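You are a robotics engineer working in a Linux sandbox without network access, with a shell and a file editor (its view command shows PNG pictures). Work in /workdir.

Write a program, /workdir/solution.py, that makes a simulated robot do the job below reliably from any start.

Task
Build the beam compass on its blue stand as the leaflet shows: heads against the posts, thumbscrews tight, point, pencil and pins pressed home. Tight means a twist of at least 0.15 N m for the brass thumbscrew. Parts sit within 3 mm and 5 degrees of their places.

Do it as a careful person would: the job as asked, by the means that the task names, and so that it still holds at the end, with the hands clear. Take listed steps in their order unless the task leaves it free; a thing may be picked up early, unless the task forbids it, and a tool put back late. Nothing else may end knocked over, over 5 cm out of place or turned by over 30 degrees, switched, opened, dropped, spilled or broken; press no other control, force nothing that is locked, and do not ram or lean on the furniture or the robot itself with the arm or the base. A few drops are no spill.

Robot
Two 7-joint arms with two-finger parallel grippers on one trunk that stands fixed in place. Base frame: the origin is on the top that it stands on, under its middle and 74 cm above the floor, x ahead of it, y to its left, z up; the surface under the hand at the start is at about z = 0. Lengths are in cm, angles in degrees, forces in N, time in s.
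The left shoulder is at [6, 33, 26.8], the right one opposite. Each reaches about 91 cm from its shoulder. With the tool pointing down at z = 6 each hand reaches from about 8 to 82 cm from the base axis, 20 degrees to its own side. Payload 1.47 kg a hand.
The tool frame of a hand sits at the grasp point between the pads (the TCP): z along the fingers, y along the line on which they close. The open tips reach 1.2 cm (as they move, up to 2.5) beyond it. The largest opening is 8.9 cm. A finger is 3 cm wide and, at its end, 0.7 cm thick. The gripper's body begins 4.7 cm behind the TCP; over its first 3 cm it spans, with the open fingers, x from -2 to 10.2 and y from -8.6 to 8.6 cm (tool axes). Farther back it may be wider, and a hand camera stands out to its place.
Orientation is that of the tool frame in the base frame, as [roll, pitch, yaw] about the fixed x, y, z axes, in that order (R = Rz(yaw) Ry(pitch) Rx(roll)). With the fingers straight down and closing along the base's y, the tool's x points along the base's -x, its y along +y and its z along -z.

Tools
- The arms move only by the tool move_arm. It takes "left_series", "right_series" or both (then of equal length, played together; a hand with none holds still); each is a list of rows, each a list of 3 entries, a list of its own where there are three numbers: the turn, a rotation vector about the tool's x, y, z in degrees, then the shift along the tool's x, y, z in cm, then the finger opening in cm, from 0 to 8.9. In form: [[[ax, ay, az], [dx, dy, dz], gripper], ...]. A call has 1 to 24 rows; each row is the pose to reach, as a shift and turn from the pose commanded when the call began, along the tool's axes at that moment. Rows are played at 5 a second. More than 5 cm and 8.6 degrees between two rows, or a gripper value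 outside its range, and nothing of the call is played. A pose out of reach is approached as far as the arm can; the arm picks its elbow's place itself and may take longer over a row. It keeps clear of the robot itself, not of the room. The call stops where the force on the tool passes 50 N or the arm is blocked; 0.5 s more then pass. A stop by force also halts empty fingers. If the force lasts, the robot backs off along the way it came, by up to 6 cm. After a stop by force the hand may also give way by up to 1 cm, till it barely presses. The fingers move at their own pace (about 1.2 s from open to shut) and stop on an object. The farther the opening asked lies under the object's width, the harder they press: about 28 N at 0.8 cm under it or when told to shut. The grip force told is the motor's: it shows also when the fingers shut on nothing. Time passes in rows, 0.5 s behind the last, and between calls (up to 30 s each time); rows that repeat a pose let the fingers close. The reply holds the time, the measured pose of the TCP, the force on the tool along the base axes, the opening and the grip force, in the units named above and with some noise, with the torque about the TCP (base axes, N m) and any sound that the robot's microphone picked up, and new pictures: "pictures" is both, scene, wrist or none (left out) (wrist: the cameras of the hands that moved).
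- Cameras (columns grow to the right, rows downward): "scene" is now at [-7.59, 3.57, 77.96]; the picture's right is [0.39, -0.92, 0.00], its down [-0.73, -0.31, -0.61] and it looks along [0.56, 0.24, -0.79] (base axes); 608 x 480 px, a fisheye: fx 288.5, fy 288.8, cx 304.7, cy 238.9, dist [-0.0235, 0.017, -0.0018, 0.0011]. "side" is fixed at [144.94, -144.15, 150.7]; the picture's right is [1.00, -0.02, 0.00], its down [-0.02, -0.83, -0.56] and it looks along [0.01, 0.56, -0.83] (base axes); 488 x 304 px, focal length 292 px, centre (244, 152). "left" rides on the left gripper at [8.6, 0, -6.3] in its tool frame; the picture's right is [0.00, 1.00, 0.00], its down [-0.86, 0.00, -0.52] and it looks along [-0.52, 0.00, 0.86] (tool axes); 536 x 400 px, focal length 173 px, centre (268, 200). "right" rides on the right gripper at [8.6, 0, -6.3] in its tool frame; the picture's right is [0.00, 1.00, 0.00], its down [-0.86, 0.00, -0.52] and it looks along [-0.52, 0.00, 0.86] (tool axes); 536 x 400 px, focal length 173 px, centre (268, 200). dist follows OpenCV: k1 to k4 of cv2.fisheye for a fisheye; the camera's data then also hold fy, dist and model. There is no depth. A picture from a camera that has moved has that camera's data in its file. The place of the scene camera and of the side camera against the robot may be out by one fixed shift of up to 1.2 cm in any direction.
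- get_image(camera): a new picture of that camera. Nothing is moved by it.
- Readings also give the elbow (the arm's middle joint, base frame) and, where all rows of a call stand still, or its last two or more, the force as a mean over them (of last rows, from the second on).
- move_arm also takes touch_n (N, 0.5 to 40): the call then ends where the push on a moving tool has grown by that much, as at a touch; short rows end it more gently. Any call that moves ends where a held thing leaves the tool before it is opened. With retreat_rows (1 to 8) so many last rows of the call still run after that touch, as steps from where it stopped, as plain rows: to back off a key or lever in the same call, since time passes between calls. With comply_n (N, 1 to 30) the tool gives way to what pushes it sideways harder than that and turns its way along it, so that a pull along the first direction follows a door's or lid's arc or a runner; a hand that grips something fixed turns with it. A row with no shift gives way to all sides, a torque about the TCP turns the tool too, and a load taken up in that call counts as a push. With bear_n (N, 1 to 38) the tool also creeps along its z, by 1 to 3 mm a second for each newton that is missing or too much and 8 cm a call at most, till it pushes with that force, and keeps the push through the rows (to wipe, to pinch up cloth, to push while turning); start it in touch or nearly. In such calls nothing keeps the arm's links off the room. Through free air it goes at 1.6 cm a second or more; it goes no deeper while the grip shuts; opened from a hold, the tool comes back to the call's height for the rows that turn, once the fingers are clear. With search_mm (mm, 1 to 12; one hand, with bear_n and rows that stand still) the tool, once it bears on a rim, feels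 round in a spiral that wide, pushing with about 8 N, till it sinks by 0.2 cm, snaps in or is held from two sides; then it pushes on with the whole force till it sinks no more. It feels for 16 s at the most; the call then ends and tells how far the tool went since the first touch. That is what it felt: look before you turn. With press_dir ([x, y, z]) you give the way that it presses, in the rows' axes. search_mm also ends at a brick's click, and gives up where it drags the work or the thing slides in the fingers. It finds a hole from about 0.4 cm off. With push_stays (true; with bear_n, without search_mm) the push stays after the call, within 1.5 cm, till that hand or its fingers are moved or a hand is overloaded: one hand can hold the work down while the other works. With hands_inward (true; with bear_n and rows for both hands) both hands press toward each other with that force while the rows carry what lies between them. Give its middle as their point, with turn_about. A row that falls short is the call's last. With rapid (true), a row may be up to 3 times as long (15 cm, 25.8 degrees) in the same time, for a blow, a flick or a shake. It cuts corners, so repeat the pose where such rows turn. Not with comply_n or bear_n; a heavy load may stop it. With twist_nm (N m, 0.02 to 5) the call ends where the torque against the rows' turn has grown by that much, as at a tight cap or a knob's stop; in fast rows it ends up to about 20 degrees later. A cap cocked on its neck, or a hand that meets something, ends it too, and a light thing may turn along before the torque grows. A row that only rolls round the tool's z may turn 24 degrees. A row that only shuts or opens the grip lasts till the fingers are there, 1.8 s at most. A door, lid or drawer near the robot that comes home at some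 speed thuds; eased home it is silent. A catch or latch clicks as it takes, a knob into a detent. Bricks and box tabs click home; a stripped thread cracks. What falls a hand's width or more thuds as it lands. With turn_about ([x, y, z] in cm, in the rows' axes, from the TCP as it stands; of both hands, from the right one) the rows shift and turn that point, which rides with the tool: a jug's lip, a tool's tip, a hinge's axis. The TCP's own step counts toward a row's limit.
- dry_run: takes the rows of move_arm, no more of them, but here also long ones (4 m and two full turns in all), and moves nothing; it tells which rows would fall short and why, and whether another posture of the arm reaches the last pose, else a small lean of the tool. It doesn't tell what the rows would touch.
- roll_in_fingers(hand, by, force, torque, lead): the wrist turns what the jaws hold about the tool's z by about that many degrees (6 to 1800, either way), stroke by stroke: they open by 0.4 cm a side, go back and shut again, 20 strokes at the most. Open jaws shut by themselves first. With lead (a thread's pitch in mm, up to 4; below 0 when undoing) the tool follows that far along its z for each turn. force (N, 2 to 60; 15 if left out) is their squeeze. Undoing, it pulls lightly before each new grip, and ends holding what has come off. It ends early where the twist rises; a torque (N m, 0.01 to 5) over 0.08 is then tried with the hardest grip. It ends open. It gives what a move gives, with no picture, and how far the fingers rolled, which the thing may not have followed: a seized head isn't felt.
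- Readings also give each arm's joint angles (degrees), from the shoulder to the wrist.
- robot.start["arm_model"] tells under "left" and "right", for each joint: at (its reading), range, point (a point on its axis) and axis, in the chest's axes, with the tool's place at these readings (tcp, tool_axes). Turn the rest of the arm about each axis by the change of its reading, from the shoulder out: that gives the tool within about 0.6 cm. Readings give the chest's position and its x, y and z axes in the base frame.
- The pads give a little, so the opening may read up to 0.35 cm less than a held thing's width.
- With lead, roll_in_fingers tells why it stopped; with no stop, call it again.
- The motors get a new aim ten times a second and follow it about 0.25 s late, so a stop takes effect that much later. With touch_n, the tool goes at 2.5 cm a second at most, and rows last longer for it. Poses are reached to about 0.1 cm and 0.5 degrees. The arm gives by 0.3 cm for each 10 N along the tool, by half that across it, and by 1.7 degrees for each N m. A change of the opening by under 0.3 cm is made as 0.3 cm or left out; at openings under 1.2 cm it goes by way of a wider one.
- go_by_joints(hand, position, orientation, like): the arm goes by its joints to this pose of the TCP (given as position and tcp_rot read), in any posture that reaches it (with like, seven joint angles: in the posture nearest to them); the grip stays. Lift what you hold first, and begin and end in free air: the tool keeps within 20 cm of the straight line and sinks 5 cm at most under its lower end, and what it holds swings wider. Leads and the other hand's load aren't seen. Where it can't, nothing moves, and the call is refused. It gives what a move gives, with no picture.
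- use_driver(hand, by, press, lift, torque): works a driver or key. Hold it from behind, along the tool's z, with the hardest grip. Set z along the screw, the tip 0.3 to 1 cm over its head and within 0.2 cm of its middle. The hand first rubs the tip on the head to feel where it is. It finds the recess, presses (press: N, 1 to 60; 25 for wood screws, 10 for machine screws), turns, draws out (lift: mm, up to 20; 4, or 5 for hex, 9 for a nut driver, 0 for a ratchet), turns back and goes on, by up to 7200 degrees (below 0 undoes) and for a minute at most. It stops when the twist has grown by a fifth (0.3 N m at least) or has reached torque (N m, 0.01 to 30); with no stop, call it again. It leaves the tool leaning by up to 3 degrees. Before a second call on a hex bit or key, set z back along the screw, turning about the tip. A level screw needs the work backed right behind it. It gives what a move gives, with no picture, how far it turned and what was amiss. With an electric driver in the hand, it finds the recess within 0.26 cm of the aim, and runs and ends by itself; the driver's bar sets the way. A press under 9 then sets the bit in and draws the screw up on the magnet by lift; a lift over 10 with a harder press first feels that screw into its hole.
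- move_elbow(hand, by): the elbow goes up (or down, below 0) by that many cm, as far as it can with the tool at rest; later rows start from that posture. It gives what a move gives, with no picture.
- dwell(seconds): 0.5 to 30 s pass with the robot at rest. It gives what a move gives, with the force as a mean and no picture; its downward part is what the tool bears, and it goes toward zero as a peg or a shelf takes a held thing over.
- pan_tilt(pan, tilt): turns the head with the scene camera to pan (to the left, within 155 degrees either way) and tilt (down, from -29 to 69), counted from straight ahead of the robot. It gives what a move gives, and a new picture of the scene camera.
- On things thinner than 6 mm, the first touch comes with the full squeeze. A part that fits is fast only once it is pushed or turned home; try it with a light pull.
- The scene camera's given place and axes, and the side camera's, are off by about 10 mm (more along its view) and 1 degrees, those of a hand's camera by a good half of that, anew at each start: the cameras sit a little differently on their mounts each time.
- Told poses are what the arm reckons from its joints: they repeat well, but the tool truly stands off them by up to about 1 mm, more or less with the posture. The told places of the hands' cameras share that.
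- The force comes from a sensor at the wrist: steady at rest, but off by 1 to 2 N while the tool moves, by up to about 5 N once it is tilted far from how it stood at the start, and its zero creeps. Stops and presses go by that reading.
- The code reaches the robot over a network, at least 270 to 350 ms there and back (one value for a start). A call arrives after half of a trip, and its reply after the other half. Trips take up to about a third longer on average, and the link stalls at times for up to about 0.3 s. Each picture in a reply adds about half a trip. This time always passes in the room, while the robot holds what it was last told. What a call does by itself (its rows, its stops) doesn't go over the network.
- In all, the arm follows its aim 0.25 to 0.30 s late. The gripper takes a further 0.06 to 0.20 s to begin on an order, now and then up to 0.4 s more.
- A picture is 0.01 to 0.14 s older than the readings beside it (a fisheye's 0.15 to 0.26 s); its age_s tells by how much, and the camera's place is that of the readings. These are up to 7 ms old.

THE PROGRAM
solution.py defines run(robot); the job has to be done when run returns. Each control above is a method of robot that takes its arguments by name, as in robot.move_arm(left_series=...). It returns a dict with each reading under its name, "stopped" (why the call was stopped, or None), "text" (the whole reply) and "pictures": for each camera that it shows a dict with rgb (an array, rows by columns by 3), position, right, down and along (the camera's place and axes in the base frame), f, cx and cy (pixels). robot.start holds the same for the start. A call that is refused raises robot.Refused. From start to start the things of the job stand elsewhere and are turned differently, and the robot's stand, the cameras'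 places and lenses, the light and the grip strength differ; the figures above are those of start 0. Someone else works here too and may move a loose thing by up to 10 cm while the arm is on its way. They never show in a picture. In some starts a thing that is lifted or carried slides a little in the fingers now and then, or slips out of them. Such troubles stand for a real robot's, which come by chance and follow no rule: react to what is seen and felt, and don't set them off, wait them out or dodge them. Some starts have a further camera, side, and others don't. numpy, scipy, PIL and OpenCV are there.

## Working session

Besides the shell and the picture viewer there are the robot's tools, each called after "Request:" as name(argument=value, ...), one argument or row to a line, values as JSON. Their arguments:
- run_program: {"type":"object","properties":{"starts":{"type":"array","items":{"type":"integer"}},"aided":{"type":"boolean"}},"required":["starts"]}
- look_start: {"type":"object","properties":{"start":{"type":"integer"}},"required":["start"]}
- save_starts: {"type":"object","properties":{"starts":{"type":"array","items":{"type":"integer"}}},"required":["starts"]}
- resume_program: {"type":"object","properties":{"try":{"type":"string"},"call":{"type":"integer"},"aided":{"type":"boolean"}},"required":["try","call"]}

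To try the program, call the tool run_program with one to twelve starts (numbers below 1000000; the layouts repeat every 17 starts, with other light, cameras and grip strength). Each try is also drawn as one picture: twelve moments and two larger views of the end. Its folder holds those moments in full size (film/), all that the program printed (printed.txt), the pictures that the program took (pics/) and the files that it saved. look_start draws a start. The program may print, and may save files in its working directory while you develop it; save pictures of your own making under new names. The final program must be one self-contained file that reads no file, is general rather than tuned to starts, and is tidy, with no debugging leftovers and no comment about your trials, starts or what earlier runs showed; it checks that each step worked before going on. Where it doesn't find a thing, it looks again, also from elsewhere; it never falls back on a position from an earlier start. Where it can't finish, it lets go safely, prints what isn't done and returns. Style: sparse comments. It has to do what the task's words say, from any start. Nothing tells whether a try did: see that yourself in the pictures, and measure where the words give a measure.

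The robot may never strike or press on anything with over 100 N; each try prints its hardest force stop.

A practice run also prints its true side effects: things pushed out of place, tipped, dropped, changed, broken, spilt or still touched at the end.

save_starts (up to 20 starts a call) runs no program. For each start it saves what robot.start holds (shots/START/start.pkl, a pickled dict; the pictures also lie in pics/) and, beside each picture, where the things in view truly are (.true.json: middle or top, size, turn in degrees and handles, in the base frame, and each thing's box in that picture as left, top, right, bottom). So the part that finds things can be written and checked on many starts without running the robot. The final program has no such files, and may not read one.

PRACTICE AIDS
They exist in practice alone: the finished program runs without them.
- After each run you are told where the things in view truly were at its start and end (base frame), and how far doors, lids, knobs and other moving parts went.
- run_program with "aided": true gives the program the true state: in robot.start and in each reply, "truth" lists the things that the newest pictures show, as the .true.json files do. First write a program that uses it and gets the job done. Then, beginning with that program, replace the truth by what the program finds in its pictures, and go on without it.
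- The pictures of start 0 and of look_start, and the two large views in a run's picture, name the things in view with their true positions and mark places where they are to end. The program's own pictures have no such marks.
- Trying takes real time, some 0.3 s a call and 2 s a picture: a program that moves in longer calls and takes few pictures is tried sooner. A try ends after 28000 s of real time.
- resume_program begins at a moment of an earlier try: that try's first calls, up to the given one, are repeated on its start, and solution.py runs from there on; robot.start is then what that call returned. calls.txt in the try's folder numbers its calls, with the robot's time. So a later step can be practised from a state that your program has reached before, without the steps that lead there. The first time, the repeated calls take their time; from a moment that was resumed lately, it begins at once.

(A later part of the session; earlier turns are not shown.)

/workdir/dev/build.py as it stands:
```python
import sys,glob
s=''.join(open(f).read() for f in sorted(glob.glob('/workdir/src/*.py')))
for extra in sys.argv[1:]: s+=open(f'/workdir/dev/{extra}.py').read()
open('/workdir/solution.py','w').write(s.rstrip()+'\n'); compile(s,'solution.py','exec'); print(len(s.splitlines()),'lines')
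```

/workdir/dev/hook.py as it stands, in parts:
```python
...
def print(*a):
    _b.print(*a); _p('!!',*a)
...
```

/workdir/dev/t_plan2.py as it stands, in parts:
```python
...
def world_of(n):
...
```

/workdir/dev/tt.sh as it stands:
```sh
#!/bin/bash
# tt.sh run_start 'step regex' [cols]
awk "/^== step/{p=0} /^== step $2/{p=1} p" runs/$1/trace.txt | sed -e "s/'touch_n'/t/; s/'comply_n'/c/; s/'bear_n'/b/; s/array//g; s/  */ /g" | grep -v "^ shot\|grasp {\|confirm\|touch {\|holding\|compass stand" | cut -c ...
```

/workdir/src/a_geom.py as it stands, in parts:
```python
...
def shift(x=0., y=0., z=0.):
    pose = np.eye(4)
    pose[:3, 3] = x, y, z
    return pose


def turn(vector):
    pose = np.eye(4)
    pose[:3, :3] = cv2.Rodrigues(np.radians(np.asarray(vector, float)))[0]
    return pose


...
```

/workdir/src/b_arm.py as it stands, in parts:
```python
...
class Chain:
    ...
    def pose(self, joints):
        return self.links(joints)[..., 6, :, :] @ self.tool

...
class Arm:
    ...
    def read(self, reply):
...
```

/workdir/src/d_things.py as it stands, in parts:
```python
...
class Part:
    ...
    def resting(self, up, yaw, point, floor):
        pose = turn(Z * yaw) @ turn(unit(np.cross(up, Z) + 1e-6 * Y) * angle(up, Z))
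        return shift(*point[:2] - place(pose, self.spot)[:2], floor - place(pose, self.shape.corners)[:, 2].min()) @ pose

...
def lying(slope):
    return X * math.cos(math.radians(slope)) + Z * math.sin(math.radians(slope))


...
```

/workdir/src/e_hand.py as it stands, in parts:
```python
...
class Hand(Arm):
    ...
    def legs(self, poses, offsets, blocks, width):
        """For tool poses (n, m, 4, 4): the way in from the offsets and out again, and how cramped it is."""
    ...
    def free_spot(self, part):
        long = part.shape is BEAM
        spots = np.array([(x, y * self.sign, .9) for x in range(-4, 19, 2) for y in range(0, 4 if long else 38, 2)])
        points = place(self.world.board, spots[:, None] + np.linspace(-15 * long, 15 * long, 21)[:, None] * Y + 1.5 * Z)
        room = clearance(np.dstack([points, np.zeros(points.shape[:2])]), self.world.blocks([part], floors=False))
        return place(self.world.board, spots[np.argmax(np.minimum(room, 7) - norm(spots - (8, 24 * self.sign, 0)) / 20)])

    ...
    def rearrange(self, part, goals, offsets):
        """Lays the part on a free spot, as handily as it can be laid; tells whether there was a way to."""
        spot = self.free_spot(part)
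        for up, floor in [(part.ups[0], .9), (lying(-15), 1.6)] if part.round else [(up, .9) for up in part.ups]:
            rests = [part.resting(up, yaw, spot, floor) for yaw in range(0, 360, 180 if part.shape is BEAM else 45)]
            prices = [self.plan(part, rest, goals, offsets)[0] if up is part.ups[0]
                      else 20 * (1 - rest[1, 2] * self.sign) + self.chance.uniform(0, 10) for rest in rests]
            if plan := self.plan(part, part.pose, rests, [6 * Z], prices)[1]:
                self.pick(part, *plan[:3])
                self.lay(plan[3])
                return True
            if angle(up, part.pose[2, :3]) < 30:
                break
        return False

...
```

```bash
cd /workdir && cat dev/t_plan2.py dev/fake.py; cat > dev/t_up2.py <<'E'
import sys; A=sys.argv; __name__='x'; exec(open('dev/t_plan2.py').read())
job=world_of(9); w=job.world; w.parts[0].pose=w.stand@shift(z=6.7)
p=w.parts[8]; h=job.hands[p.side]
p.pose=p.resting(-Z,20,h.free_spot(p),.9)
spot=h.free_spot(p)
blocks=w.blocks([p])
for up,floor in [(p.ups[0],.9),(lying(-15),1.6),(lying(-15),2.2),(lying(-25),2.)]:
    rests=[p.resting(up,yaw,spot,floor) for yaw in range(0,360,45)]
    print(up,floor)
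    starts=np.array([p.pose@turn(Z*s) for s in range(0,360,30)])
    for width,grips,costs in p.grips(False):
        a=h.legs(starts[:,None]@grips,[7*Z],blocks,width)[1].min(0)
        if a.min()<1000:
            b=h.legs(np.array(rests)[:,None]@grips,[6*Z],blocks,width)[1].min(0)
            print('  ',width,grips[0][:3,2],'own',costs.min().round(),'pick',a.min().round(),'put',b.min().round(),'tot',(a+b+costs).min().round())
E
python3 dev/t_up2.py
```

```text
exec(open('dev/lab.py').read()); exec(open('dev/fake.py').read())
import json,random
def world_of(n):
    r=Fake(n); job=Job(r); w=job.world; T={}
    for f in glob.glob(f'shots/{n}/**/*.true.json',recursive=True):
        j=json.load(open(f)); j=j if isinstance(j,list) else j.get('things',j)
        for t in j: T[t['name']+('LR'[t['centre'][1]<0] if 'screw' in t['name'] or 'pin' in t['name'] else '')]=t
    yc=T['blue pencil stub']['centre'][1]-23; w.stand=w.board=shift(39,yc,0); w.leaflet=shift(26.5,0,.9)@turn(Y*-30)
    names=['compass beam','dark sliding head','red sliding head','brass thumbscrewR','brass thumbscrewL','steel centre point','blue pencil stub','black stop pinR','black stop pinL']
    rnd=random.Random(n)
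    for p,nm in zip(w.parts,names):
        t=T.get(nm)
        if t is None: t=dict(centre=[44,yc+36*p.sign,1.5],tilt=90,yaw=0)
        if p.shape is BEAM: p.pose=shift(*t['centre'])@turn(Z*(t['yaw']-90))@shift(z=-.9)
        elif not p.round: p.pose=shift(*t['centre'])@turn(Z*(t['yaw']-90))@shift(*-p.shape.centre)
        elif t['tilt']<5: p.pose=w.holder(p)
        else: p.pose=shift(*t['centre'])@turn(Z*rnd.uniform(0,360))@turn(Y*-t['tilt'])@shift(*-p.shape.centre)
    for h in job.hands.values(): h.park()
    return job
if __name__=='__main__':
  for n in map(int,sys.argv[1:]):
    job=world_of(n); w=job.world
    for k,p in enumerate(w.parts):
        h=job.hands[p.side]; t0=time.time()
        if k==0: goals=[w.stand@shift(z=6.7)@turn(Z*s) for s in (0,180)]; off=[5*Z]; end=goals[0]
        elif k<3: goals=[w.stand@shift(0,10.45*p.sign,5.9)]; off=[8.2*Y*p.sign+5*Z,8.2*Y*p.sign]; end=goals[0]
        else: goals=[p.hole@shift(z=-p.entry)@turn(Z*s) for s in range(0,360,30)]; off=[(p.entry+5)*Z]; end=p.hole@shift(z=-p.home)
        c,r=h.plan(p,p.pose,goals,off)
        if r is None:
            p0=p.pose; h.pick=lambda part,*a: print('   pick',np.array(euler(a[0]@a[2])),a[1]); h.lay=lambda g: print('   lay',v6(g)); print('   rearrange',h.rearrange(p,goals,off),'%.1fs'%(time.time()-t0))
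        print(n,p.name.ljust(22),'%.1fs %.0f'%(time.time()-t0,c),None if r is None else (np.array(euler(r[0]@r[2])).round(),'put z',(r[3]@r[2])[:3,2],'x',(r[3]@r[2])[:3,0],'grip',r[2][:3,3]))
        p.pose=end
class Fake:
    class Refused(Exception): pass
    def __init__(s,n):
        s.start=pickle.load(open(f'shots/{n}/start.pkl','rb')); s.st=dict(s.start); s.t=0
        s.ch={k:Chain(s.start['arm_model'][k],np.array(s.start['chest position'])) for k in ('left','right')}
        s.q={k:np.array(s.start[k+'_joint angles'],float) for k in s.ch}
        s.out()
    def out(s):
        for k in s.ch:
            T=s.ch[k].pose(s.q[k]); s.st.update({k+'_position':T[:3,3].tolist(),k+'_tcp_rot':euler(T),k+'_joint angles':s.q[k].tolist()})
        s.st['stopped']=None; s.st['text']=''; return dict(s.st)
    def move_arm(s,**kw):
        for k in s.ch:
            if k+'_series' in kw:
                T0=s.ch[k].pose(s.q[k])
                for w,d,g in kw[k+'_series']: s.q[k]=s.ch[k].solve(T0@shift(*d)@turn(w),s.q[k][None],6)[0][0]
                s.st[k+'_width']=g
        return s.out()
    def go_by_joints(s,hand,position,orientation,like):
        getattr(s,'loud',0) and print('   jump',hand,s.q[hand].round(),np.round(like)); s.q[hand]=np.array(like); return s.out()
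    def get_image(s,camera): return s.out()
[1. 0. 0.] 0.9
   1.2 [-0.71  0.    0.71] own 0.0 pick 8.0 put 1011.0 tot 1059.0
   1.2 [-0.5   0.    0.87] own 0.0 pick 5.0 put 1014.0 tot 1056.0
   1.2 [-0.26  0.    0.97] own 0.0 pick 2.0 put 1017.0 tot 1054.0
   1.2 [-0.  0.  1.] own 0.0 pick 0.0 put 1019.0 tot 1022.0
   1.2 [0.26 0.   0.97] own 0.0 pick 2.0 put 1000.0 tot 1007.0
   1.2 [0.5  0.   0.87] own 0.0 pick 5.0 put 1000.0 tot 1012.0
   1.2 [0.71 0.   0.71] own 0.0 pick 8.0 put 1000.0 tot 1016.0
[ 0.97  0.   -0.26] 1.6
   1.2 [-0.71  0.    0.71] own 0.0 pick 8.0 put 4.0 tot 1026.0
   1.2 [-0.5   0.    0.87] own 0.0 pick 5.0 put 6.0 tot 1028.0
   1.2 [-0.26  0.    0.97] own 0.0 pick 2.0 put 7.0 tot 1022.0
   1.2 [-0.  0.  1.] own 0.0 pick 0.0 put 9.0 tot 11.0
   1.2 [0.26 0.   0.97] own 0.0 pick 2.0 put 11.0 tot 18.0
   1.2 [0.5  0.   0.87] own 0.0 pick 5.0 put 1000.0 tot 1012.0
   1.2 [0.71 0.   0.71] own 0.0 pick 8.0 put 1000.0 tot 1016.0
[ 0.97  0.   -0.26] 2.2
   1.2 [-0.71  0.    0.71] own 0.0 pick 8.0 put 4.0 tot 20.0
   1.2 [-0.5   0.    0.87] own 0.0 pick 5.0 put 6.0 tot 20.0
   1.2 [-0.26  0.    0.97] own 0.0 pick 2.0 put 7.0 tot 18.0
   1.2 [-0.  0.  1.] own 0.0 pick 0.0 put 9.0 tot 10.0
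   1.2 [0.26 0.   0.97] own 0.0 pick 2.0 put 11.0 tot 18.0
   1.2 [0.5  0.   0.87] own 0.0 pick 5.0 put 1000.0 tot 1012.0
   1.2 [0.71 0.   0.71] own 0.0 pick 8.0 put 1000.0 tot 1016.0
[ 0.91  0.   -0.42] 2.0
   1.2 [-0.71  0.    0.71] own 0.0 pick 8.0 put 2.0 tot 19.0
   1.2 [-0.5   0.    0.87] own 0.0 pick 5.0 put 4.0 tot 17.0
   1.2 [-0.26  0.    0.97] own 0.0 pick 2.0 put 6.0 tot 16.0
   1.2 [-0.  0.  1.] own 0.0 pick 0.0 put 8.0 tot 8.0
   1.2 [0.26 0.   0.97] own 0.0 pick 2.0 put 10.0 tot 17.0
   1.2 [0.5  0.   0.87] own 0.0 pick 5.0 put 12.0 tot 24.0
   1.2 [0.71 0.   0.71] own 0.0 pick 8.0 put 1000.0 tot 1016.0
```

```bash
cd /workdir && python3 - <<'E'
s=open('src/e_hand.py').read()
s=s.replace("""        for up, floor in [(part.ups[0], .9), (lying(-15), 1.6)] if part.round else [(up, .9) for up in part.ups]:
""","""        tipping = [(part.ups[0], .9), (lying(-15), 1.6), (lying(-28), 1.8)]
        for up, floor in tipping if part.round else [(up, .9) for up in part.ups]:
""")
open('src/e_hand.py','w').write(s)
E
python3 dev/t_up.py 3 4 7 8
```

```text
the right thumbscrew [-0. -0. -1.] [ 39.  -17.    0.9] True [('pick', array([-180.,   45.,  -70.]), 0.54), ('lay up', array([ 0.97,  0.  , -0.26]))] 73s
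the left thumbscrew [-0. -0. -1.] [39.  27.   0.9] True [('pick', array([180.,  45.,  80.]), 0.54), ('lay up', array([ 0.97,  0.  , -0.26]))] 77s
the right pin [-0. -0. -1.] [ 39.  -17.    0.9] True [('pick', array([-180.,   30.,  -40.]), 1.2), ('lay up', array([ 0.88,  0.  , -0.47]))] 33s
the left pin [-0. -0. -1.] [39.  27.   0.9] True [('pick', array([-180.,    0.,  -40.]), 1.2), ('lay up', array([ 0.88,  0.  , -0.47]))] 34s
```

```bash
cd /workdir && python3 dev/build.py hook
```

```text
1651 lines
```

Request:
run_program(
  starts=[6,7,8,9,10,12,13,15,16,28,31,20],
  aided=true,
)

```text
start 6: the program ran to its end; ended at 1722 s after 779 calls; force stops 1, the hardest at 50 N; side effects: none; picture: runs/052_start6/film.png
truly, at the start (base frame, cm): compass beam middle [54.2, -2.0, 2.7], turned -82.0 degrees; dark sliding head middle [33.8, -24.9, 2.7], turned -59.0 degrees; red sliding head middle [39.5, 20.3, 2.7], turned -163.0 degrees; brass thumbscrew middle [37.8, -33.1, 1.7], turned 176.0 degrees; steel centre point middle [48.5, -22.9, 4.9], turned 90.0 degrees; brass thumbscrew middle [37.4, 37.4, 1.7], turned 175.0 degrees; blue pencil stub middle [48.6, 23.0, 4.9], turned 90.0 degrees; black stop pin middle [47.4, 37.5, 1.5], turned 129.0 degrees; compass leaflet middle [16.5, 2.8, 13.3], turned 91.0 degrees; compass board middle [44.5, 0.0, 2.2], turned 90.0 degrees
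truly, at the end (base frame, cm): compass beam middle [39.2, -0.1, 7.6], turned -90.0 degrees; dark sliding head middle [40.3, -10.6, 7.7], turned 88.0 degrees; red sliding head middle [40.5, 10.4, 7.7], turned 88.0 degrees; brass thumbscrew middle [39.2, -10.6, 10.6], turned -152.0 degrees; steel centre point middle [41.9, -10.6, 7.3], turned 159.0 degrees; black stop pin middle [39.1, -14.9, 8.7], turned -74.0 degrees; brass thumbscrew middle [39.3, 10.4, 10.6], turned -130.0 degrees; black stop pin middle [39.3, 14.7, 8.7], turned 72.0 degrees
the right pin: the right hand was stopped: stopped in row 2 (left hand): the force on the tool passed its limit at 50 N (the readings are from after the stop); the commanded pose is now the measured one
The compass is built.

start 7: the program ran to its end; ended at 1718 s after 726 calls; force stops 0; side effects: none; picture: runs/052_start7/film.png
truly, at the start (base frame, cm): compass beam middle [51.7, 0.4, 2.4], turned 69.0 degrees; dark sliding head middle [28.7, -25.3, 2.7], turned 112.0 degrees; red sliding head middle [37.5, 20.1, 2.7], turned -81.0 degrees; brass thumbscrew middle [39.3, -38.0, 1.7], turned -145.0 degrees; steel centre point middle [48.5, -23.0, 4.9], turned 90.0 degrees; black stop pin middle [41.8, -29.2, 1.5], turned 123.0 degrees; brass thumbscrew middle [37.2, 28.5, 1.7], turned 130.0 degrees; blue pencil stub middle [48.6, 23.0, 4.9], turned 90.0 degrees; black stop pin middle [47.2, 29.7, 1.5], turned -94.0 degrees; compass stand middle [39.5, 0.0, 4.6], turned 90.0 degrees; compass board middle [44.5, 0.0, 2.2], turned 90.0 degrees; compass leaflet middle [16.2, 1.0, 13.3], turned 88.0 degrees
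truly, at the end (base frame, cm): compass beam middle [39.0, 0.0, 7.6], turned -90.0 degrees; dark sliding head middle [40.3, -10.5, 7.7], turned 89.0 degrees; red sliding head middle [40.3, 10.5, 7.7], turned 89.0 degrees; brass thumbscrew middle [39.1, -10.5, 10.6], turned -163.0 degrees; steel centre point middle [41.8, -10.5, 7.3], turned 150.0 degrees; black stop pin middle [39.1, -14.8, 8.7], turned -101.0 degrees; brass thumbscrew middle [39.1, 10.5, 10.6], turned -168.0 degrees; blue pencil stub middle [41.8, 10.4, 7.3], turned 35.0 degrees; black stop pin middle [39.1, 14.8, 8.7], turned 44.0 degrees
The compass is built.

start 8: the program ran to its end; ended at 1739 s after 798 calls; force stops 0; side effects: none; picture: runs/052_start8/film.png
truly, at the start (base frame, cm): compass beam middle [54.0, 0.0, 2.7], turned 90.0 degrees; dark sliding head middle [33.0, -25.2, 2.7], turned -93.0 degrees; red sliding head middle [38.0, 22.1, 2.7], turned -148.0 degrees; brass thumbscrew middle [41.2, -32.1, 1.7], turned 18.0 degrees; steel centre point middle [48.5, -23.0, 4.9], turned 90.0 degrees; black stop pin middle [43.2, -39.4, 1.5], turned -96.0 degrees; brass thumbscrew middle [40.0, 39.5, 1.7], turned -140.0 degrees; blue pencil stub middle [48.6, 23.0, 4.9], turned 90.0 degrees; black stop pin middle [46.3, 38.3, 1.5], turned 132.0 degrees; compass stand middle [39.5, 0.0, 4.6], turned 90.0 degrees; compass board middle [44.5, 0.0, 2.2], turned 90.0 degrees; compass leaflet middle [16.1, -2.3, 13.3], turned 91.0 degrees
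truly, at the end (base frame, cm): compass beam middle [39.1, -0.1, 7.6], turned -90.0 degrees; dark sliding head middle [40.3, -10.6, 7.7], turned 89.0 degrees; red sliding head middle [40.3, 10.4, 7.7], turned 89.0 degrees; brass thumbscrew middle [39.1, -10.6, 10.6], turned -151.0 degrees; steel centre point middle [41.8, -10.6, 7.3], turned 166.0 degrees; black stop pin middle [39.1, -14.9, 8.7], turned -75.0 degrees; brass thumbscrew middle [39.2, 10.4, 10.6], turned -138.0 degrees; black stop pin middle [39.1, 14.7, 8.7], turned 41.0 degrees
the dark head: the right hand was stopped: stopped in row 4 (right hand): the held thing left the tool; the commanded pose is now the measured one
The compass is built.

start 9: the program ran to its end; ended at 1643 s after 732 calls; force stops 0; side effects: none; picture: runs/052_start9/film.png
truly, at the start (base frame, cm): compass beam middle [53.4, 1.4, 2.5], turned 101.0 degrees; dark sliding head middle [40.1, -20.0, 2.7], turned -66.0 degrees; red sliding head middle [45.0, 24.5, 2.7], turned 180.0 degrees; brass thumbscrew middle [38.4, -30.2, 1.7], turned -3.0 degrees; steel centre point middle [48.5, -17.9, 4.9], turned 90.0 degrees; black stop pin middle [47.1, -34.2, 1.5], turned -103.0 degrees; brass thumbscrew middle [44.9, 35.0, 1.7], turned 60.0 degrees; blue pencil stub middle [48.6, 28.0, 4.9], turned 90.0 degrees; black stop pin middle [47.4, 39.8, 1.5], turned 111.0 degrees; compass stand middle [39.5, 5.0, 4.6], turned 90.0 degrees; compass board middle [44.5, 5.0, 2.2], turned 90.0 degrees
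truly, at the end (base frame, cm): compass beam middle [39.0, 5.1, 7.6], turned 90.0 degrees; dark sliding head middle [40.2, -5.5, 7.7], turned 88.0 degrees; red sliding head middle [40.3, 15.5, 7.7], turned 89.0 degrees; brass thumbscrew middle [39.1, -5.5, 10.6], turned 160.0 degrees; steel centre point middle [41.8, -5.5, 7.3], turned 151.0 degrees; black stop pin middle [39.0, -9.7, 8.7], turned -76.0 degrees; brass thumbscrew middle [39.2, 15.5, 10.6], turned -134.0 degrees; black stop pin middle [39.2, 19.9, 8.7], turned 77.0 degrees; compass stand middle [39.5, 5.1, 4.6], turned 90.0 degrees; compass board middle [44.5, 5.0, 2.2], turned 90.0 degrees
the red head: the fingers met something on the way to it
the right pin: the fingers did not close on it
The compass is built.

start 10: the program ran to its end; ended at 1544 s after 704 calls; force stops 0; side effects: none; picture: runs/052_start10/film.png
truly, at the start (base frame, cm): compass beam middle [54.0, 5.0, 2.7], turned 90.0 degrees; dark sliding head middle [37.8, -18.7, 2.7], turned -174.0 degrees; red sliding head middle [38.5, 26.7, 2.7], turned 58.0 degrees; brass thumbscrew middle [34.7, -35.2, 1.7], turned -126.0 degrees; steel centre point middle [48.5, -17.9, 4.9], turned 90.0 degrees; brass thumbscrew middle [44.5, 45.9, 1.7], turned 136.0 degrees; blue pencil stub middle [48.6, 28.0, 4.9], turned 90.0 degrees; black stop pin middle [47.7, 40.7, 1.5], turned 165.0 degrees; compass stand middle [39.5, 5.0, 4.6], turned 90.0 degrees; compass leaflet middle [16.8, 2.8, 13.3], turned 91.0 degrees
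truly, at the end (base frame, cm): compass beam middle [38.9, 4.9, 7.6], turned -90.0 degrees; dark sliding head middle [40.2, -5.6, 7.7], turned 89.0 degrees; red sliding head middle [40.2, 15.4, 7.7], turned 89.0 degrees; brass thumbscrew middle [39.0, -5.5, 10.6], turned 175.0 degrees; steel centre point middle [41.7, -5.6, 7.3], turned 154.0 degrees; black stop pin middle [39.0, -9.9, 8.7], turned -121.0 degrees; brass thumbscrew middle [39.0, 15.4, 10.6], turned -143.0 degrees; black stop pin middle [39.0, 19.7, 8.7], turned 104.0 degrees; compass stand middle [39.4, 4.9, 4.6], turned 90.0 degrees; compass board middle [44.5, 5.0, 2.2], turned 90.0 degrees
the right pin: the fingers did not close on it
The compass is built.

start 12: the program ran to its end; ended at 1695 s after 760 calls; force stops 0; side effects: none; picture: runs/052_start12/film.png
truly, at the start (base frame, cm): compass beam middle [51.1, -9.5, 2.3], turned -102.0 degrees; dark sliding head middle [41.5, -25.6, 2.7], turned -72.0 degrees; red sliding head middle [31.2, 18.5, 2.7], turned 179.0 degrees; brass thumbscrew middle [40.6, -44.4, 1.7], turned -67.0 degrees; steel centre point middle [48.5, -28.0, 4.9], turned 90.0 degrees; black stop pin middle [44.3, -45.7, 1.5], turned 141.0 degrees; brass thumbscrew middle [39.9, 33.0, 1.7], turned 51.0 degrees; blue pencil stub middle [48.6, 18.0, 4.9], turned 90.0 degrees; black stop pin middle [44.3, 29.6, 1.5], turned 124.0 degrees; compass stand middle [39.5, -5.0, 4.6], turned 90.0 degrees; compass board middle [44.5, -5.0, 2.2], turned 90.0 degrees; compass leaflet middle [16.2, 2.0, 13.3], turned 88.0 degrees
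truly, at the end (base frame, cm): compass beam middle [39.1, -5.0, 7.6], turned 90.0 degrees; dark sliding head middle [40.4, -15.5, 7.7], turned 89.0 degrees; red sliding head middle [40.4, 5.5, 7.7], turned 90.0 degrees; brass thumbscrew middle [39.2, -15.5, 10.6], turned 178.0 degrees; steel centre point middle [41.9, -15.5, 7.3], turned 167.0 degrees; black stop pin middle [39.2, -19.8, 8.7], turned -105.0 degrees; brass thumbscrew middle [39.2, 5.5, 10.6], turned -135.0 degrees; blue pencil stub middle [41.9, 5.5, 7.3], turned -169.0 degrees; black stop pin middle [39.2, 9.8, 8.7], turned 75.0 degrees; compass stand middle [39.6, -5.0, 4.6], turned 90.0 degrees; compass board middle [44.5, -5.0, 2.2], turned 90.0 degrees
the beam: the left hand was stopped: stopped in row 4 (left hand): the held thing left the tool; the commanded pose is now the measured one
the point: the right hand was stopped: stopped in row 4 (right hand): the held thing left the tool; the commanded pose is now the measured one
the right pin: it has slid in the fingers
The compass is built.

start 13: the program ran to its end; ended at 1543 s after 658 calls; force stops 0; side effects: none; picture: runs/052_start13/film.png
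truly, at the start (base frame, cm): compass beam middle [53.4, -8.3, 2.4], turned -81.0 degrees; dark sliding head middle [33.8, -29.7, 2.7], turned 3.0 degrees; red sliding head middle [37.6, 16.6, 2.7], turned -125.0 degrees; brass thumbscrew middle [33.5, -45.5, 1.7], turned -99.0 degrees; steel centre point middle [48.5, -28.0, 4.9], turned 90.0 degrees; black stop pin middle [42.2, -36.5, 1.5], turned 105.0 degrees; brass thumbscrew middle [41.7, 25.9, 1.7], turned 61.0 degrees; blue pencil stub middle [48.6, 18.0, 4.9], turned 90.0 degrees; black stop pin middle [45.9, 28.4, 1.5], turned -140.0 degrees; compass stand middle [39.5, -5.0, 4.6], turned 90.0 degrees; compass board middle [44.5, -5.0, 2.2], turned 90.0 degrees; compass leaflet middle [17.1, -2.9, 13.3], turned 89.0 degrees
truly, at the end (base frame, cm): compass beam middle [39.0, -5.0, 7.6], turned -90.0 degrees; dark sliding head middle [40.3, -15.5, 7.7], turned 89.0 degrees; red sliding head middle [40.3, 5.5, 7.7], turned 89.0 degrees; brass thumbscrew middle [39.1, -15.5, 10.6], turned -156.0 degrees; steel centre point middle [41.8, -15.5, 7.3], turned 151.0 degrees; black stop pin middle [38.3, -22.8, 1.5], turned -74.0 degrees; brass thumbscrew middle [39.1, 5.5, 10.6], turned -129.0 degrees; blue pencil stub middle [41.8, 5.4, 7.3], turned 17.0 degrees; compass stand middle [39.5, -5.0, 4.6], turned 90.0 degrees; compass board middle [44.5, -5.0, 2.2], turned 90.0 degrees
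the right pin: it is not in its hole
the right pin: it lies where the fingers do not get at it
the right pin: it lies where the fingers do not get at it
the right pin: it lies where the fingers do not get at it
the right pin: it lies where the fingers do not get at it
the right pin: it lies where the fingers do not get at it
the right pin: it lies where the fingers do not get at it
Not mounted: the right pin, the left pin

start 15: the program ran to its end; ended at 1621 s after 736 calls; force stops 0; side effects: none; picture: runs/052_start15/film.png
truly, at the start (base frame, cm): compass beam middle [54.1, 9.2, 2.7], turned 91.0 degrees; dark sliding head middle [42.3, -17.4, 2.7], turned -27.0 degrees; red sliding head middle [36.3, 29.8, 2.7], turned -68.0 degrees; brass thumbscrew middle [37.5, -31.1, 1.7], turned -118.0 degrees; steel centre point middle [48.5, -17.9, 4.9], turned 90.0 degrees; black stop pin middle [45.0, -31.1, 1.5], turned 150.0 degrees; brass thumbscrew middle [39.1, 40.7, 1.7], turned 132.0 degrees; blue pencil stub middle [48.6, 28.0, 4.9], turned 90.0 degrees; black stop pin middle [45.3, 38.4, 1.5], turned -129.0 degrees; compass leaflet middle [16.7, 3.3, 13.3], turned 92.0 degrees; compass stand middle [39.5, 5.0, 4.6], turned 90.0 degrees
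truly, at the end (base frame, cm): compass beam middle [39.1, 4.9, 7.6], turned 90.0 degrees; dark sliding head middle [40.3, -5.6, 7.7], turned 88.0 degrees; red sliding head middle [40.4, 15.4, 7.7], turned 88.0 degrees; brass thumbscrew middle [39.1, -5.5, 10.6], turned 141.0 degrees; steel centre point middle [41.8, -5.6, 7.3], turned 158.0 degrees; black stop pin middle [39.0, -9.9, 8.7], turned -75.0 degrees; brass thumbscrew middle [39.3, 15.5, 10.6], turned -107.0 degrees; blue pencil stub middle [42.0, 15.4, 7.3], turned 46.0 degrees; black stop pin middle [39.2, 19.7, 8.7], turned 75.0 degrees; compass stand middle [39.6, 5.0, 4.6], turned 90.0 degrees; compass board middle [44.5, 5.0, 2.2], turned 90.0 degrees
the right thumbscrew: the right hand was stopped: stopped in row 4 (right hand): the held thing left the tool; the commanded pose is now the measured one
The compass is built.

start 16: the program ran to its end; ended at 1524 s after 707 calls; force stops 0; side effects: none; picture: runs/052_start16/film.png
truly, at the start (base frame, cm): compass beam middle [52.4, -1.2, 2.5], turned -110.0 degrees; dark sliding head middle [32.2, -33.2, 2.7], turned 102.0 degrees; red sliding head middle [34.9, 13.4, 2.7], turned 81.0 degrees; brass thumbscrew middle [34.3, -43.4, 1.7], turned -126.0 degrees; steel centre point middle [48.5, -28.0, 4.9], turned 90.0 degrees; black stop pin middle [47.0, -41.2, 1.5], turned 136.0 degrees; brass thumbscrew middle [35.3, 32.5, 1.7], turned 161.0 degrees; blue pencil stub middle [48.6, 18.0, 4.9], turned 90.0 degrees; black stop pin middle [43.8, 28.5, 1.5], turned -159.0 degrees; compass stand middle [39.5, -5.0, 4.6], turned 90.0 degrees; compass leaflet middle [16.8, -1.6, 13.3], turned 91.0 degrees; compass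 board middle [44.5, -5.0, 2.2], turned 90.0 degrees
truly, at the end (base frame, cm): compass beam middle [39.0, -5.0, 7.6], turned 90.0 degrees; dark sliding head middle [40.2, -15.5, 7.7], turned 89.0 degrees; red sliding head middle [40.3, 5.4, 7.7], turned 89.0 degrees; brass thumbscrew middle [39.1, -15.5, 10.6], turned -164.0 degrees; steel centre point middle [41.8, -15.6, 7.3], turned 164.0 degrees; black stop pin middle [39.0, -19.8, 8.7], turned -72.0 degrees; brass thumbscrew middle [39.1, 5.5, 10.6], turned -109.0 degrees; blue pencil stub middle [41.8, 5.4, 7.3], turned 35.0 degrees; black stop pin middle [39.1, 9.8, 8.7], turned 41.0 degrees; compass stand middle [39.5, -5.0, 4.6], turned 90.0 degrees; compass board middle [44.5, -5.0, 2.2], turned 90.0 degrees
The compass is built.

start 28: the program ran to its end; ended at 1642 s after 736 calls; force stops 0; side effects: none; picture: runs/052_start28/film.png
truly, at the start (base frame, cm): compass beam middle [54.0, -5.0, 2.7], turned 90.0 degrees; dark sliding head middle [31.6, -27.5, 2.7], turned -79.0 degrees; red sliding head middle [43.6, 19.3, 2.7], turned 24.0 degrees; brass thumbscrew middle [35.8, -32.7, 1.7], turned 146.0 degrees; steel centre point middle [48.5, -28.0, 4.9], turned 90.0 degrees; black stop pin middle [46.6, -41.5, 1.5], turned 176.0 degrees; brass thumbscrew middle [42.5, 37.0, 1.3], turned 81.0 degrees; blue pencil stub middle [48.6, 18.0, 4.9], turned 90.0 degrees; black stop pin middle [45.2, 29.1, 1.5], turned -139.0 degrees; compass stand middle [39.5, -5.0, 4.6], turned 90.0 degrees; compass leaflet middle [16.5, -5.3, 13.3], turned 92.0 degrees; compass board middle [44.5, -5.0, 2.2], turned 90.0 degrees
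truly, at the end (base frame, cm): compass beam middle [39.1, -5.1, 7.6], turned -90.0 degrees; dark sliding head middle [40.3, -15.6, 7.7], turned 89.0 degrees; red sliding head middle [40.4, 5.4, 7.7], turned 89.0 degrees; brass thumbscrew middle [39.1, -15.6, 10.6], turned -153.0 degrees; steel centre point middle [41.8, -15.7, 7.3], turned 148.0 degrees; black stop pin middle [39.0, -19.9, 8.7], turned -106.0 degrees; brass thumbscrew middle [39.2, 5.4, 10.6], turned -77.0 degrees; blue pencil stub middle [41.9, 5.3, 7.3], turned 42.0 degrees; black stop pin middle [39.2, 9.7, 8.7], turned 42.0 degrees; compass stand middle [39.6, -5.1, 4.6], turned 90.0 degrees; compass board middle [44.5, -5.0, 2.2], turned 90.0 degrees; compass leaflet middle [16.5, -5.3, 13.3], turned 92.0 degrees
The compass is built.

start 31: the program ran to its end; ended at 1726 s after 754 calls; force stops 0; side effects: none; picture: runs/052_start31/film.png
truly, at the start (base frame, cm): compass beam middle [55.5, 6.4, 1.8], turned 69.0 degrees; dark sliding head middle [30.9, -15.1, 2.7], turned 23.0 degrees; red sliding head middle [29.5, 32.0, 2.7], turned -133.0 degrees; brass thumbscrew middle [38.4, -22.3, 1.7], turned 42.0 degrees; steel centre point middle [48.5, -17.9, 4.9], turned 90.0 degrees; black stop pin middle [42.5, -30.1, 1.5], turned 95.0 degrees; brass thumbscrew middle [39.8, 38.1, 1.7], turned 5.0 degrees; blue pencil stub middle [48.6, 28.0, 4.9], turned 90.0 degrees; black stop pin middle [46.8, 38.1, 1.5], turned 89.0 degrees; compass stand middle [39.5, 5.0, 4.6], turned 90.0 degrees; compass board middle [44.5, 5.0, 2.2], turned 90.0 degrees; compass leaflet middle [16.7, 2.1, 13.3], turned 91.0 degrees
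truly, at the end (base frame, cm): compass beam middle [39.1, 5.0, 7.6], turned 90.0 degrees; dark sliding head middle [40.4, -5.5, 7.7], turned 89.0 degrees; red sliding head middle [40.3, 15.4, 7.7], turned 89.0 degrees; brass thumbscrew middle [39.2, -5.5, 10.6], turned 166.0 degrees; steel centre point middle [41.9, -5.6, 7.3], turned 132.0 degrees; black stop pin middle [39.1, -9.8, 8.7], turned -73.0 degrees; brass thumbscrew middle [39.1, 15.5, 10.6], turned -48.0 degrees; black stop pin middle [39.1, 19.8, 8.7], turned 45.0 degrees; compass stand middle [39.6, 5.0, 4.6], turned 90.0 degrees; compass board middle [44.5, 5.0, 2.2], turned 90.0 degrees
the beam: the left hand was stopped: stopped in row 4 (left hand): the held thing left the tool; the commanded pose is now the measured one
the point: the right arm was stopped: stopped (right hand): the held thing left the tool; the commanded pose is now the measured one
The compass is built.

start 20: the program ran to its end; ended at 2067 s after 954 calls; force stops 0; side effects: none; picture: runs/052_start20/film.png
truly, at the start (base frame, cm): compass beam middle [52.3, 2.1, 2.4], turned -105.0 degrees; dark sliding head middle [33.3, -29.4, 2.7], turned -159.0 degrees; red sliding head middle [31.1, 26.9, 2.7], turned -14.0 degrees; brass thumbscrew middle [37.4, -37.7, 1.7], turned -13.0 degrees; steel centre point middle [48.5, -23.0, 4.9], turned 90.0 degrees; black stop pin middle [42.6, -37.2, 1.5], turned 170.0 degrees; brass thumbscrew middle [37.8, 35.2, 1.7], turned 116.0 degrees; blue pencil stub middle [48.6, 23.0, 4.9], turned 90.0 degrees; black stop pin middle [48.5, 34.7, 1.5], turned 127.0 degrees; compass stand middle [39.5, 0.0, 4.6], turned 90.0 degrees; compass board middle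 [44.5, 0.0, 2.2], turned 90.0 degrees; compass leaflet middle [16.4, -1.1, 13.3], turned 91.0 degrees
truly, at the end (base frame, cm): compass beam middle [39.1, -0.2, 7.6], turned 90.0 degrees; dark sliding head middle [40.3, -10.8, 7.7], turned 89.0 degrees; red sliding head middle [40.4, 10.2, 7.7], turned 89.0 degrees; brass thumbscrew middle [39.1, -10.8, 10.6], turned -161.0 degrees; steel centre point middle [41.8, -10.8, 7.3], turned 152.0 degrees; black stop pin middle [39.1, -15.0, 8.7], turned -104.0 degrees; brass thumbscrew middle [39.2, 10.3, 10.6], turned -106.0 degrees; black stop pin middle [39.2, 14.6, 8.7], turned 75.0 degrees
the left pin: it has slid in the fingers
the left pin: it does not find its hole
The compass is built.
```

```bash
cd /workdir && dev/tt.sh 052_start13 'press the right pin' 200 | head -90
```

```text
== step press the right pin t=1150 cpu 79 real 2052
 sight 0.71 0.70 0.23 0.20 stop pin [ 43.18 -36.21 1.49 11.95 -89.42 11.7 ] m=0.71 [86, 87] err [-0.07 0.01 -0.01] tilt 90
 plan fetch the right pin 0.7s cost 1000 None
 plan rearrange the right pin 10.0s cost 48 ('pick', ([ 42.17, -36.49, 3.73]), ([ 179.84, 0. , -164.94]), 'put z', ([-0., -0., -1.]), 'x', ([ 0.71, -0.71, 0. ]), 'grip', ([2.25, 0. , 1.05]))
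 REFUSED right [ 96.2 37.5 -102.5 144.9 46.7 55.1 123. ] [ 95.49 -20.8 -89.66 146.3 -13.21 71.39 115.7 ] it found no way there; nothing moved
 REFUSED right [ 94.6 9.7 -94.8 145.4 18.1 63.9 118.2] [ 95.49 -20.8 -89.66 146.3 -13.21 71.39 115.7 ] it found no way there; nothing moved
 r lay {t: 3} off [ 0.04 -0.06 -0. ] at [ 38.89 -26.92 4.99] F [-0.1 -0.1 0.8] w 1.16 
 r lay {t: 3} off [0.01 0.06 0.45] at [ 38.86 -26.8 3.67] F [-0.1 0.3 0.9] w 1.16 TOUCH 
 sight 0.63 0.63 0.36 0.16 stop pin [ 38.13 -26.13 1.56 101.64 -42.11 100.5 ] m=0.63 [90, 91] err [ 0. -0.1 0.05] tilt 90
 plan fetch the right pin 1.5s cost 35 ('pick', ([ 39.84, -27.85, 3.58]), ([-179.84, 0.72, -44.85]), 'put z', ([-0.5 , 0.87, 0.01]), 'x', ([ 0.01, -0. , 1. ]), 'grip', ([2.1, 0. , 2.4]))
 REFUSED right [ 80.6 -39.3 -72.8 149.2 -46.8 55.2 88. ] [ 104.5 -71.12 -112.15 119. 11.27 83.21 -117.98] it found no way there; nothing moved
 check_grip d=[ 0.01 -0.03 -0.02] stop pin [ 43.16 -20.95 12.93 0.04 0.39 -60. ] m=0.35 [95] err [ 0.07 -0.06 0.02] tilt 1
 locate d=[-0.04 -0.07 -0. ] beam [39.03 -5.09 6.62 -0.14 0.38 -0.12] m=0.53 [94, 95, 96] err [ 0.03 0.01 -0.08] tilt 0
 check_grip d=[ 0.04 0.02 -0. ] stop pin [ 39.08 -19.79 9.91 0.02 0.4 -60. ] m=0.37 [96] err [0.08 0. 0. ] tilt 1
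 r insert {t: 2.5} off [0.07 0.01 0.63] at [ 40.08 -21.68 10.77] F [ 0.6 -0.1 0.4] w 1.16 TOUCH 
 r insert {b: np.float64(13.8)} off [ 0.01 -0.02 -0.21] at [ 40.09 -21.7 10.56] F [-0.5 -3.2 13.1] w 1.16 
 locate d=[-0.02 0.08 0.07] beam [38.89 -4.98 6.72 -0.07 0.45 0.48] m=0.46 [97, 98] err [-0.1 0.02 0.02] tilt 2
 inspect d=[-0.01 0.02 0.11] stop pin [ 39.02 -19.75 8.29 -0.18 0.47 0.48] m=0.09 [97, 98] err [0.73 3.05 7.88] tilt 90
 inspect d=[ 0.01 -0.03 -0.12] stop pin [ 39.04 -19.8 7.89 0.19 0.53 0.48] m=0.09 [97, 98] err [0.75 3. 7.48] tilt 90
 inspect d=[0.04 0.02 0.12] stop pin [ 39.06 -19.76 7.77 -0.19 0.67 0.48] m=0.09 [97, 98] err [0.77 3.04 7.36] tilt 90
 felt -0.69 feel
!! the right pin: it is not in its hole
 sight 0.50 0.27 0.24 0.23 stop pin [ 37.31 -23.1 1.55 -118.47 -17.03 -118.5 ] m=0.50 [99, 100] err [0.05 0.01 0.05] tilt 90
 sight 0.58 0.58 0.34 0.21 stop pin [ 37.26 -23.08 1.59 -118.77 -17.34 -118.01] m=0.58 [101, 102] err [0.01 0.03 0.09] tilt 90
 plan fetch the right pin 0.1s cost 1000 None
 plan rearrange the right pin 9.2s cost 1000 None
 SHOVE the right pin
!! the right pin: it lies where the fingers do not get at it
 sight 0.49 0.24 0.23 0.22 stop pin [ 37.31 -23.14 1.51 -118.24 -17.41 -118.27] m=0.49 [103, 104] err [ 0.05 -0.03 0.01] tilt 90
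 sight 0.56 0.56 0.34 0.26 stop pin [ 37.3 -23.05 1.8 -118.43 -18.07 -117.27] m=0.56 [105, 106] err [0.04 0.08 0.29] tilt 90
 plan fetch the right pin 0.1s cost 1000 None
 plan rearrange the right pin 9.9s cost 1000 None
 SHOVE the right pin
!! the right pin: it lies where the fingers do not get at it
 sight 0.51 0.25 0.22 0.21 stop pin [ 37.29 -23.1 1.53 -118.85 -16.34 -118.9 ] m=0.51 [107, 108] err [ 0.04 -0.01 0.03] tilt 90
 sight 0.59 0.58 0.34 0.25 stop pin [ 37.3 -23.07 1.71 -118.25 -17.72 -117.85] m=0.59 [109, 110] err [0.04 0.05 0.2 ] tilt 90
 plan fetch the right pin 0.2s cost 1000 None
 plan rearrange the right pin 9.9s cost 1000 None
 SHOVE the right pin
!! the right pin: it lies where the fingers do not get at it
 sight 0.49 0.25 0.23 0.22 stop pin [ 37.3 -23.12 1.54 -118.38 -17.04 -118.55] m=0.49 [111, 112] err [ 0.04 -0.01 0.04] tilt 90
 sight 0.57 0.57 0.35 0.26 stop pin [ 37.29 -23.02 1.81 -118.99 -16.98 -118.08] m=0.57 [113, 114] err [0.04 0.09 0.3 ] tilt 90
 plan fetch the right pin 0.2s cost 1000 None
 plan rearrange the right pin 9.7s cost 1000 None
 SHOVE the right pin
!! the right pin: it lies where the fingers do not get at it
 sight 0.51 0.25 0.22 0.21 stop pin [ 37.28 -23.14 1.52 -118.38 -17.13 -118.46] m=0.51 [115, 116] err [ 0.02 -0.03 0.02] tilt 90
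 sight 0.58 0.58 0.35 0.25 stop pin [ 37.3 -23.09 1.65 -118.04 -17.57 -118.13] m=0.58 [117, 118] err [0.05 0.03 0.15] tilt 90
 plan fetch the right pin 0.2s cost 1000 None
 plan rearrange the right pin 15.7s cost 1000 None
 SHOVE the right pin
!! the right pin: it lies where the fingers do not get at it
 sight 0.49 0.26 0.23 0.23 stop pin [ 37.24 -23.14 1.54 -118.47 -16.92 -118.6 ] m=0.49 [119, 120] err [-0.01 -0.04 0.04] tilt 90
 sight 0.54 0.54 0.34 0.28 stop pin [ 37.34 -22.98 1.89 -119.03 -17.43 -117.38] m=0.54 [121, 122] err [0.08 0.13 0.38] tilt 90
 plan fetch the right pin 0.2s cost 1000 None
 plan rearrange the right pin 10.0s cost 1000 None
 SHOVE the right pin
!! the right pin: it lies where the fingers do not get at it
!! Not mounted: the right pin, the left pin
```

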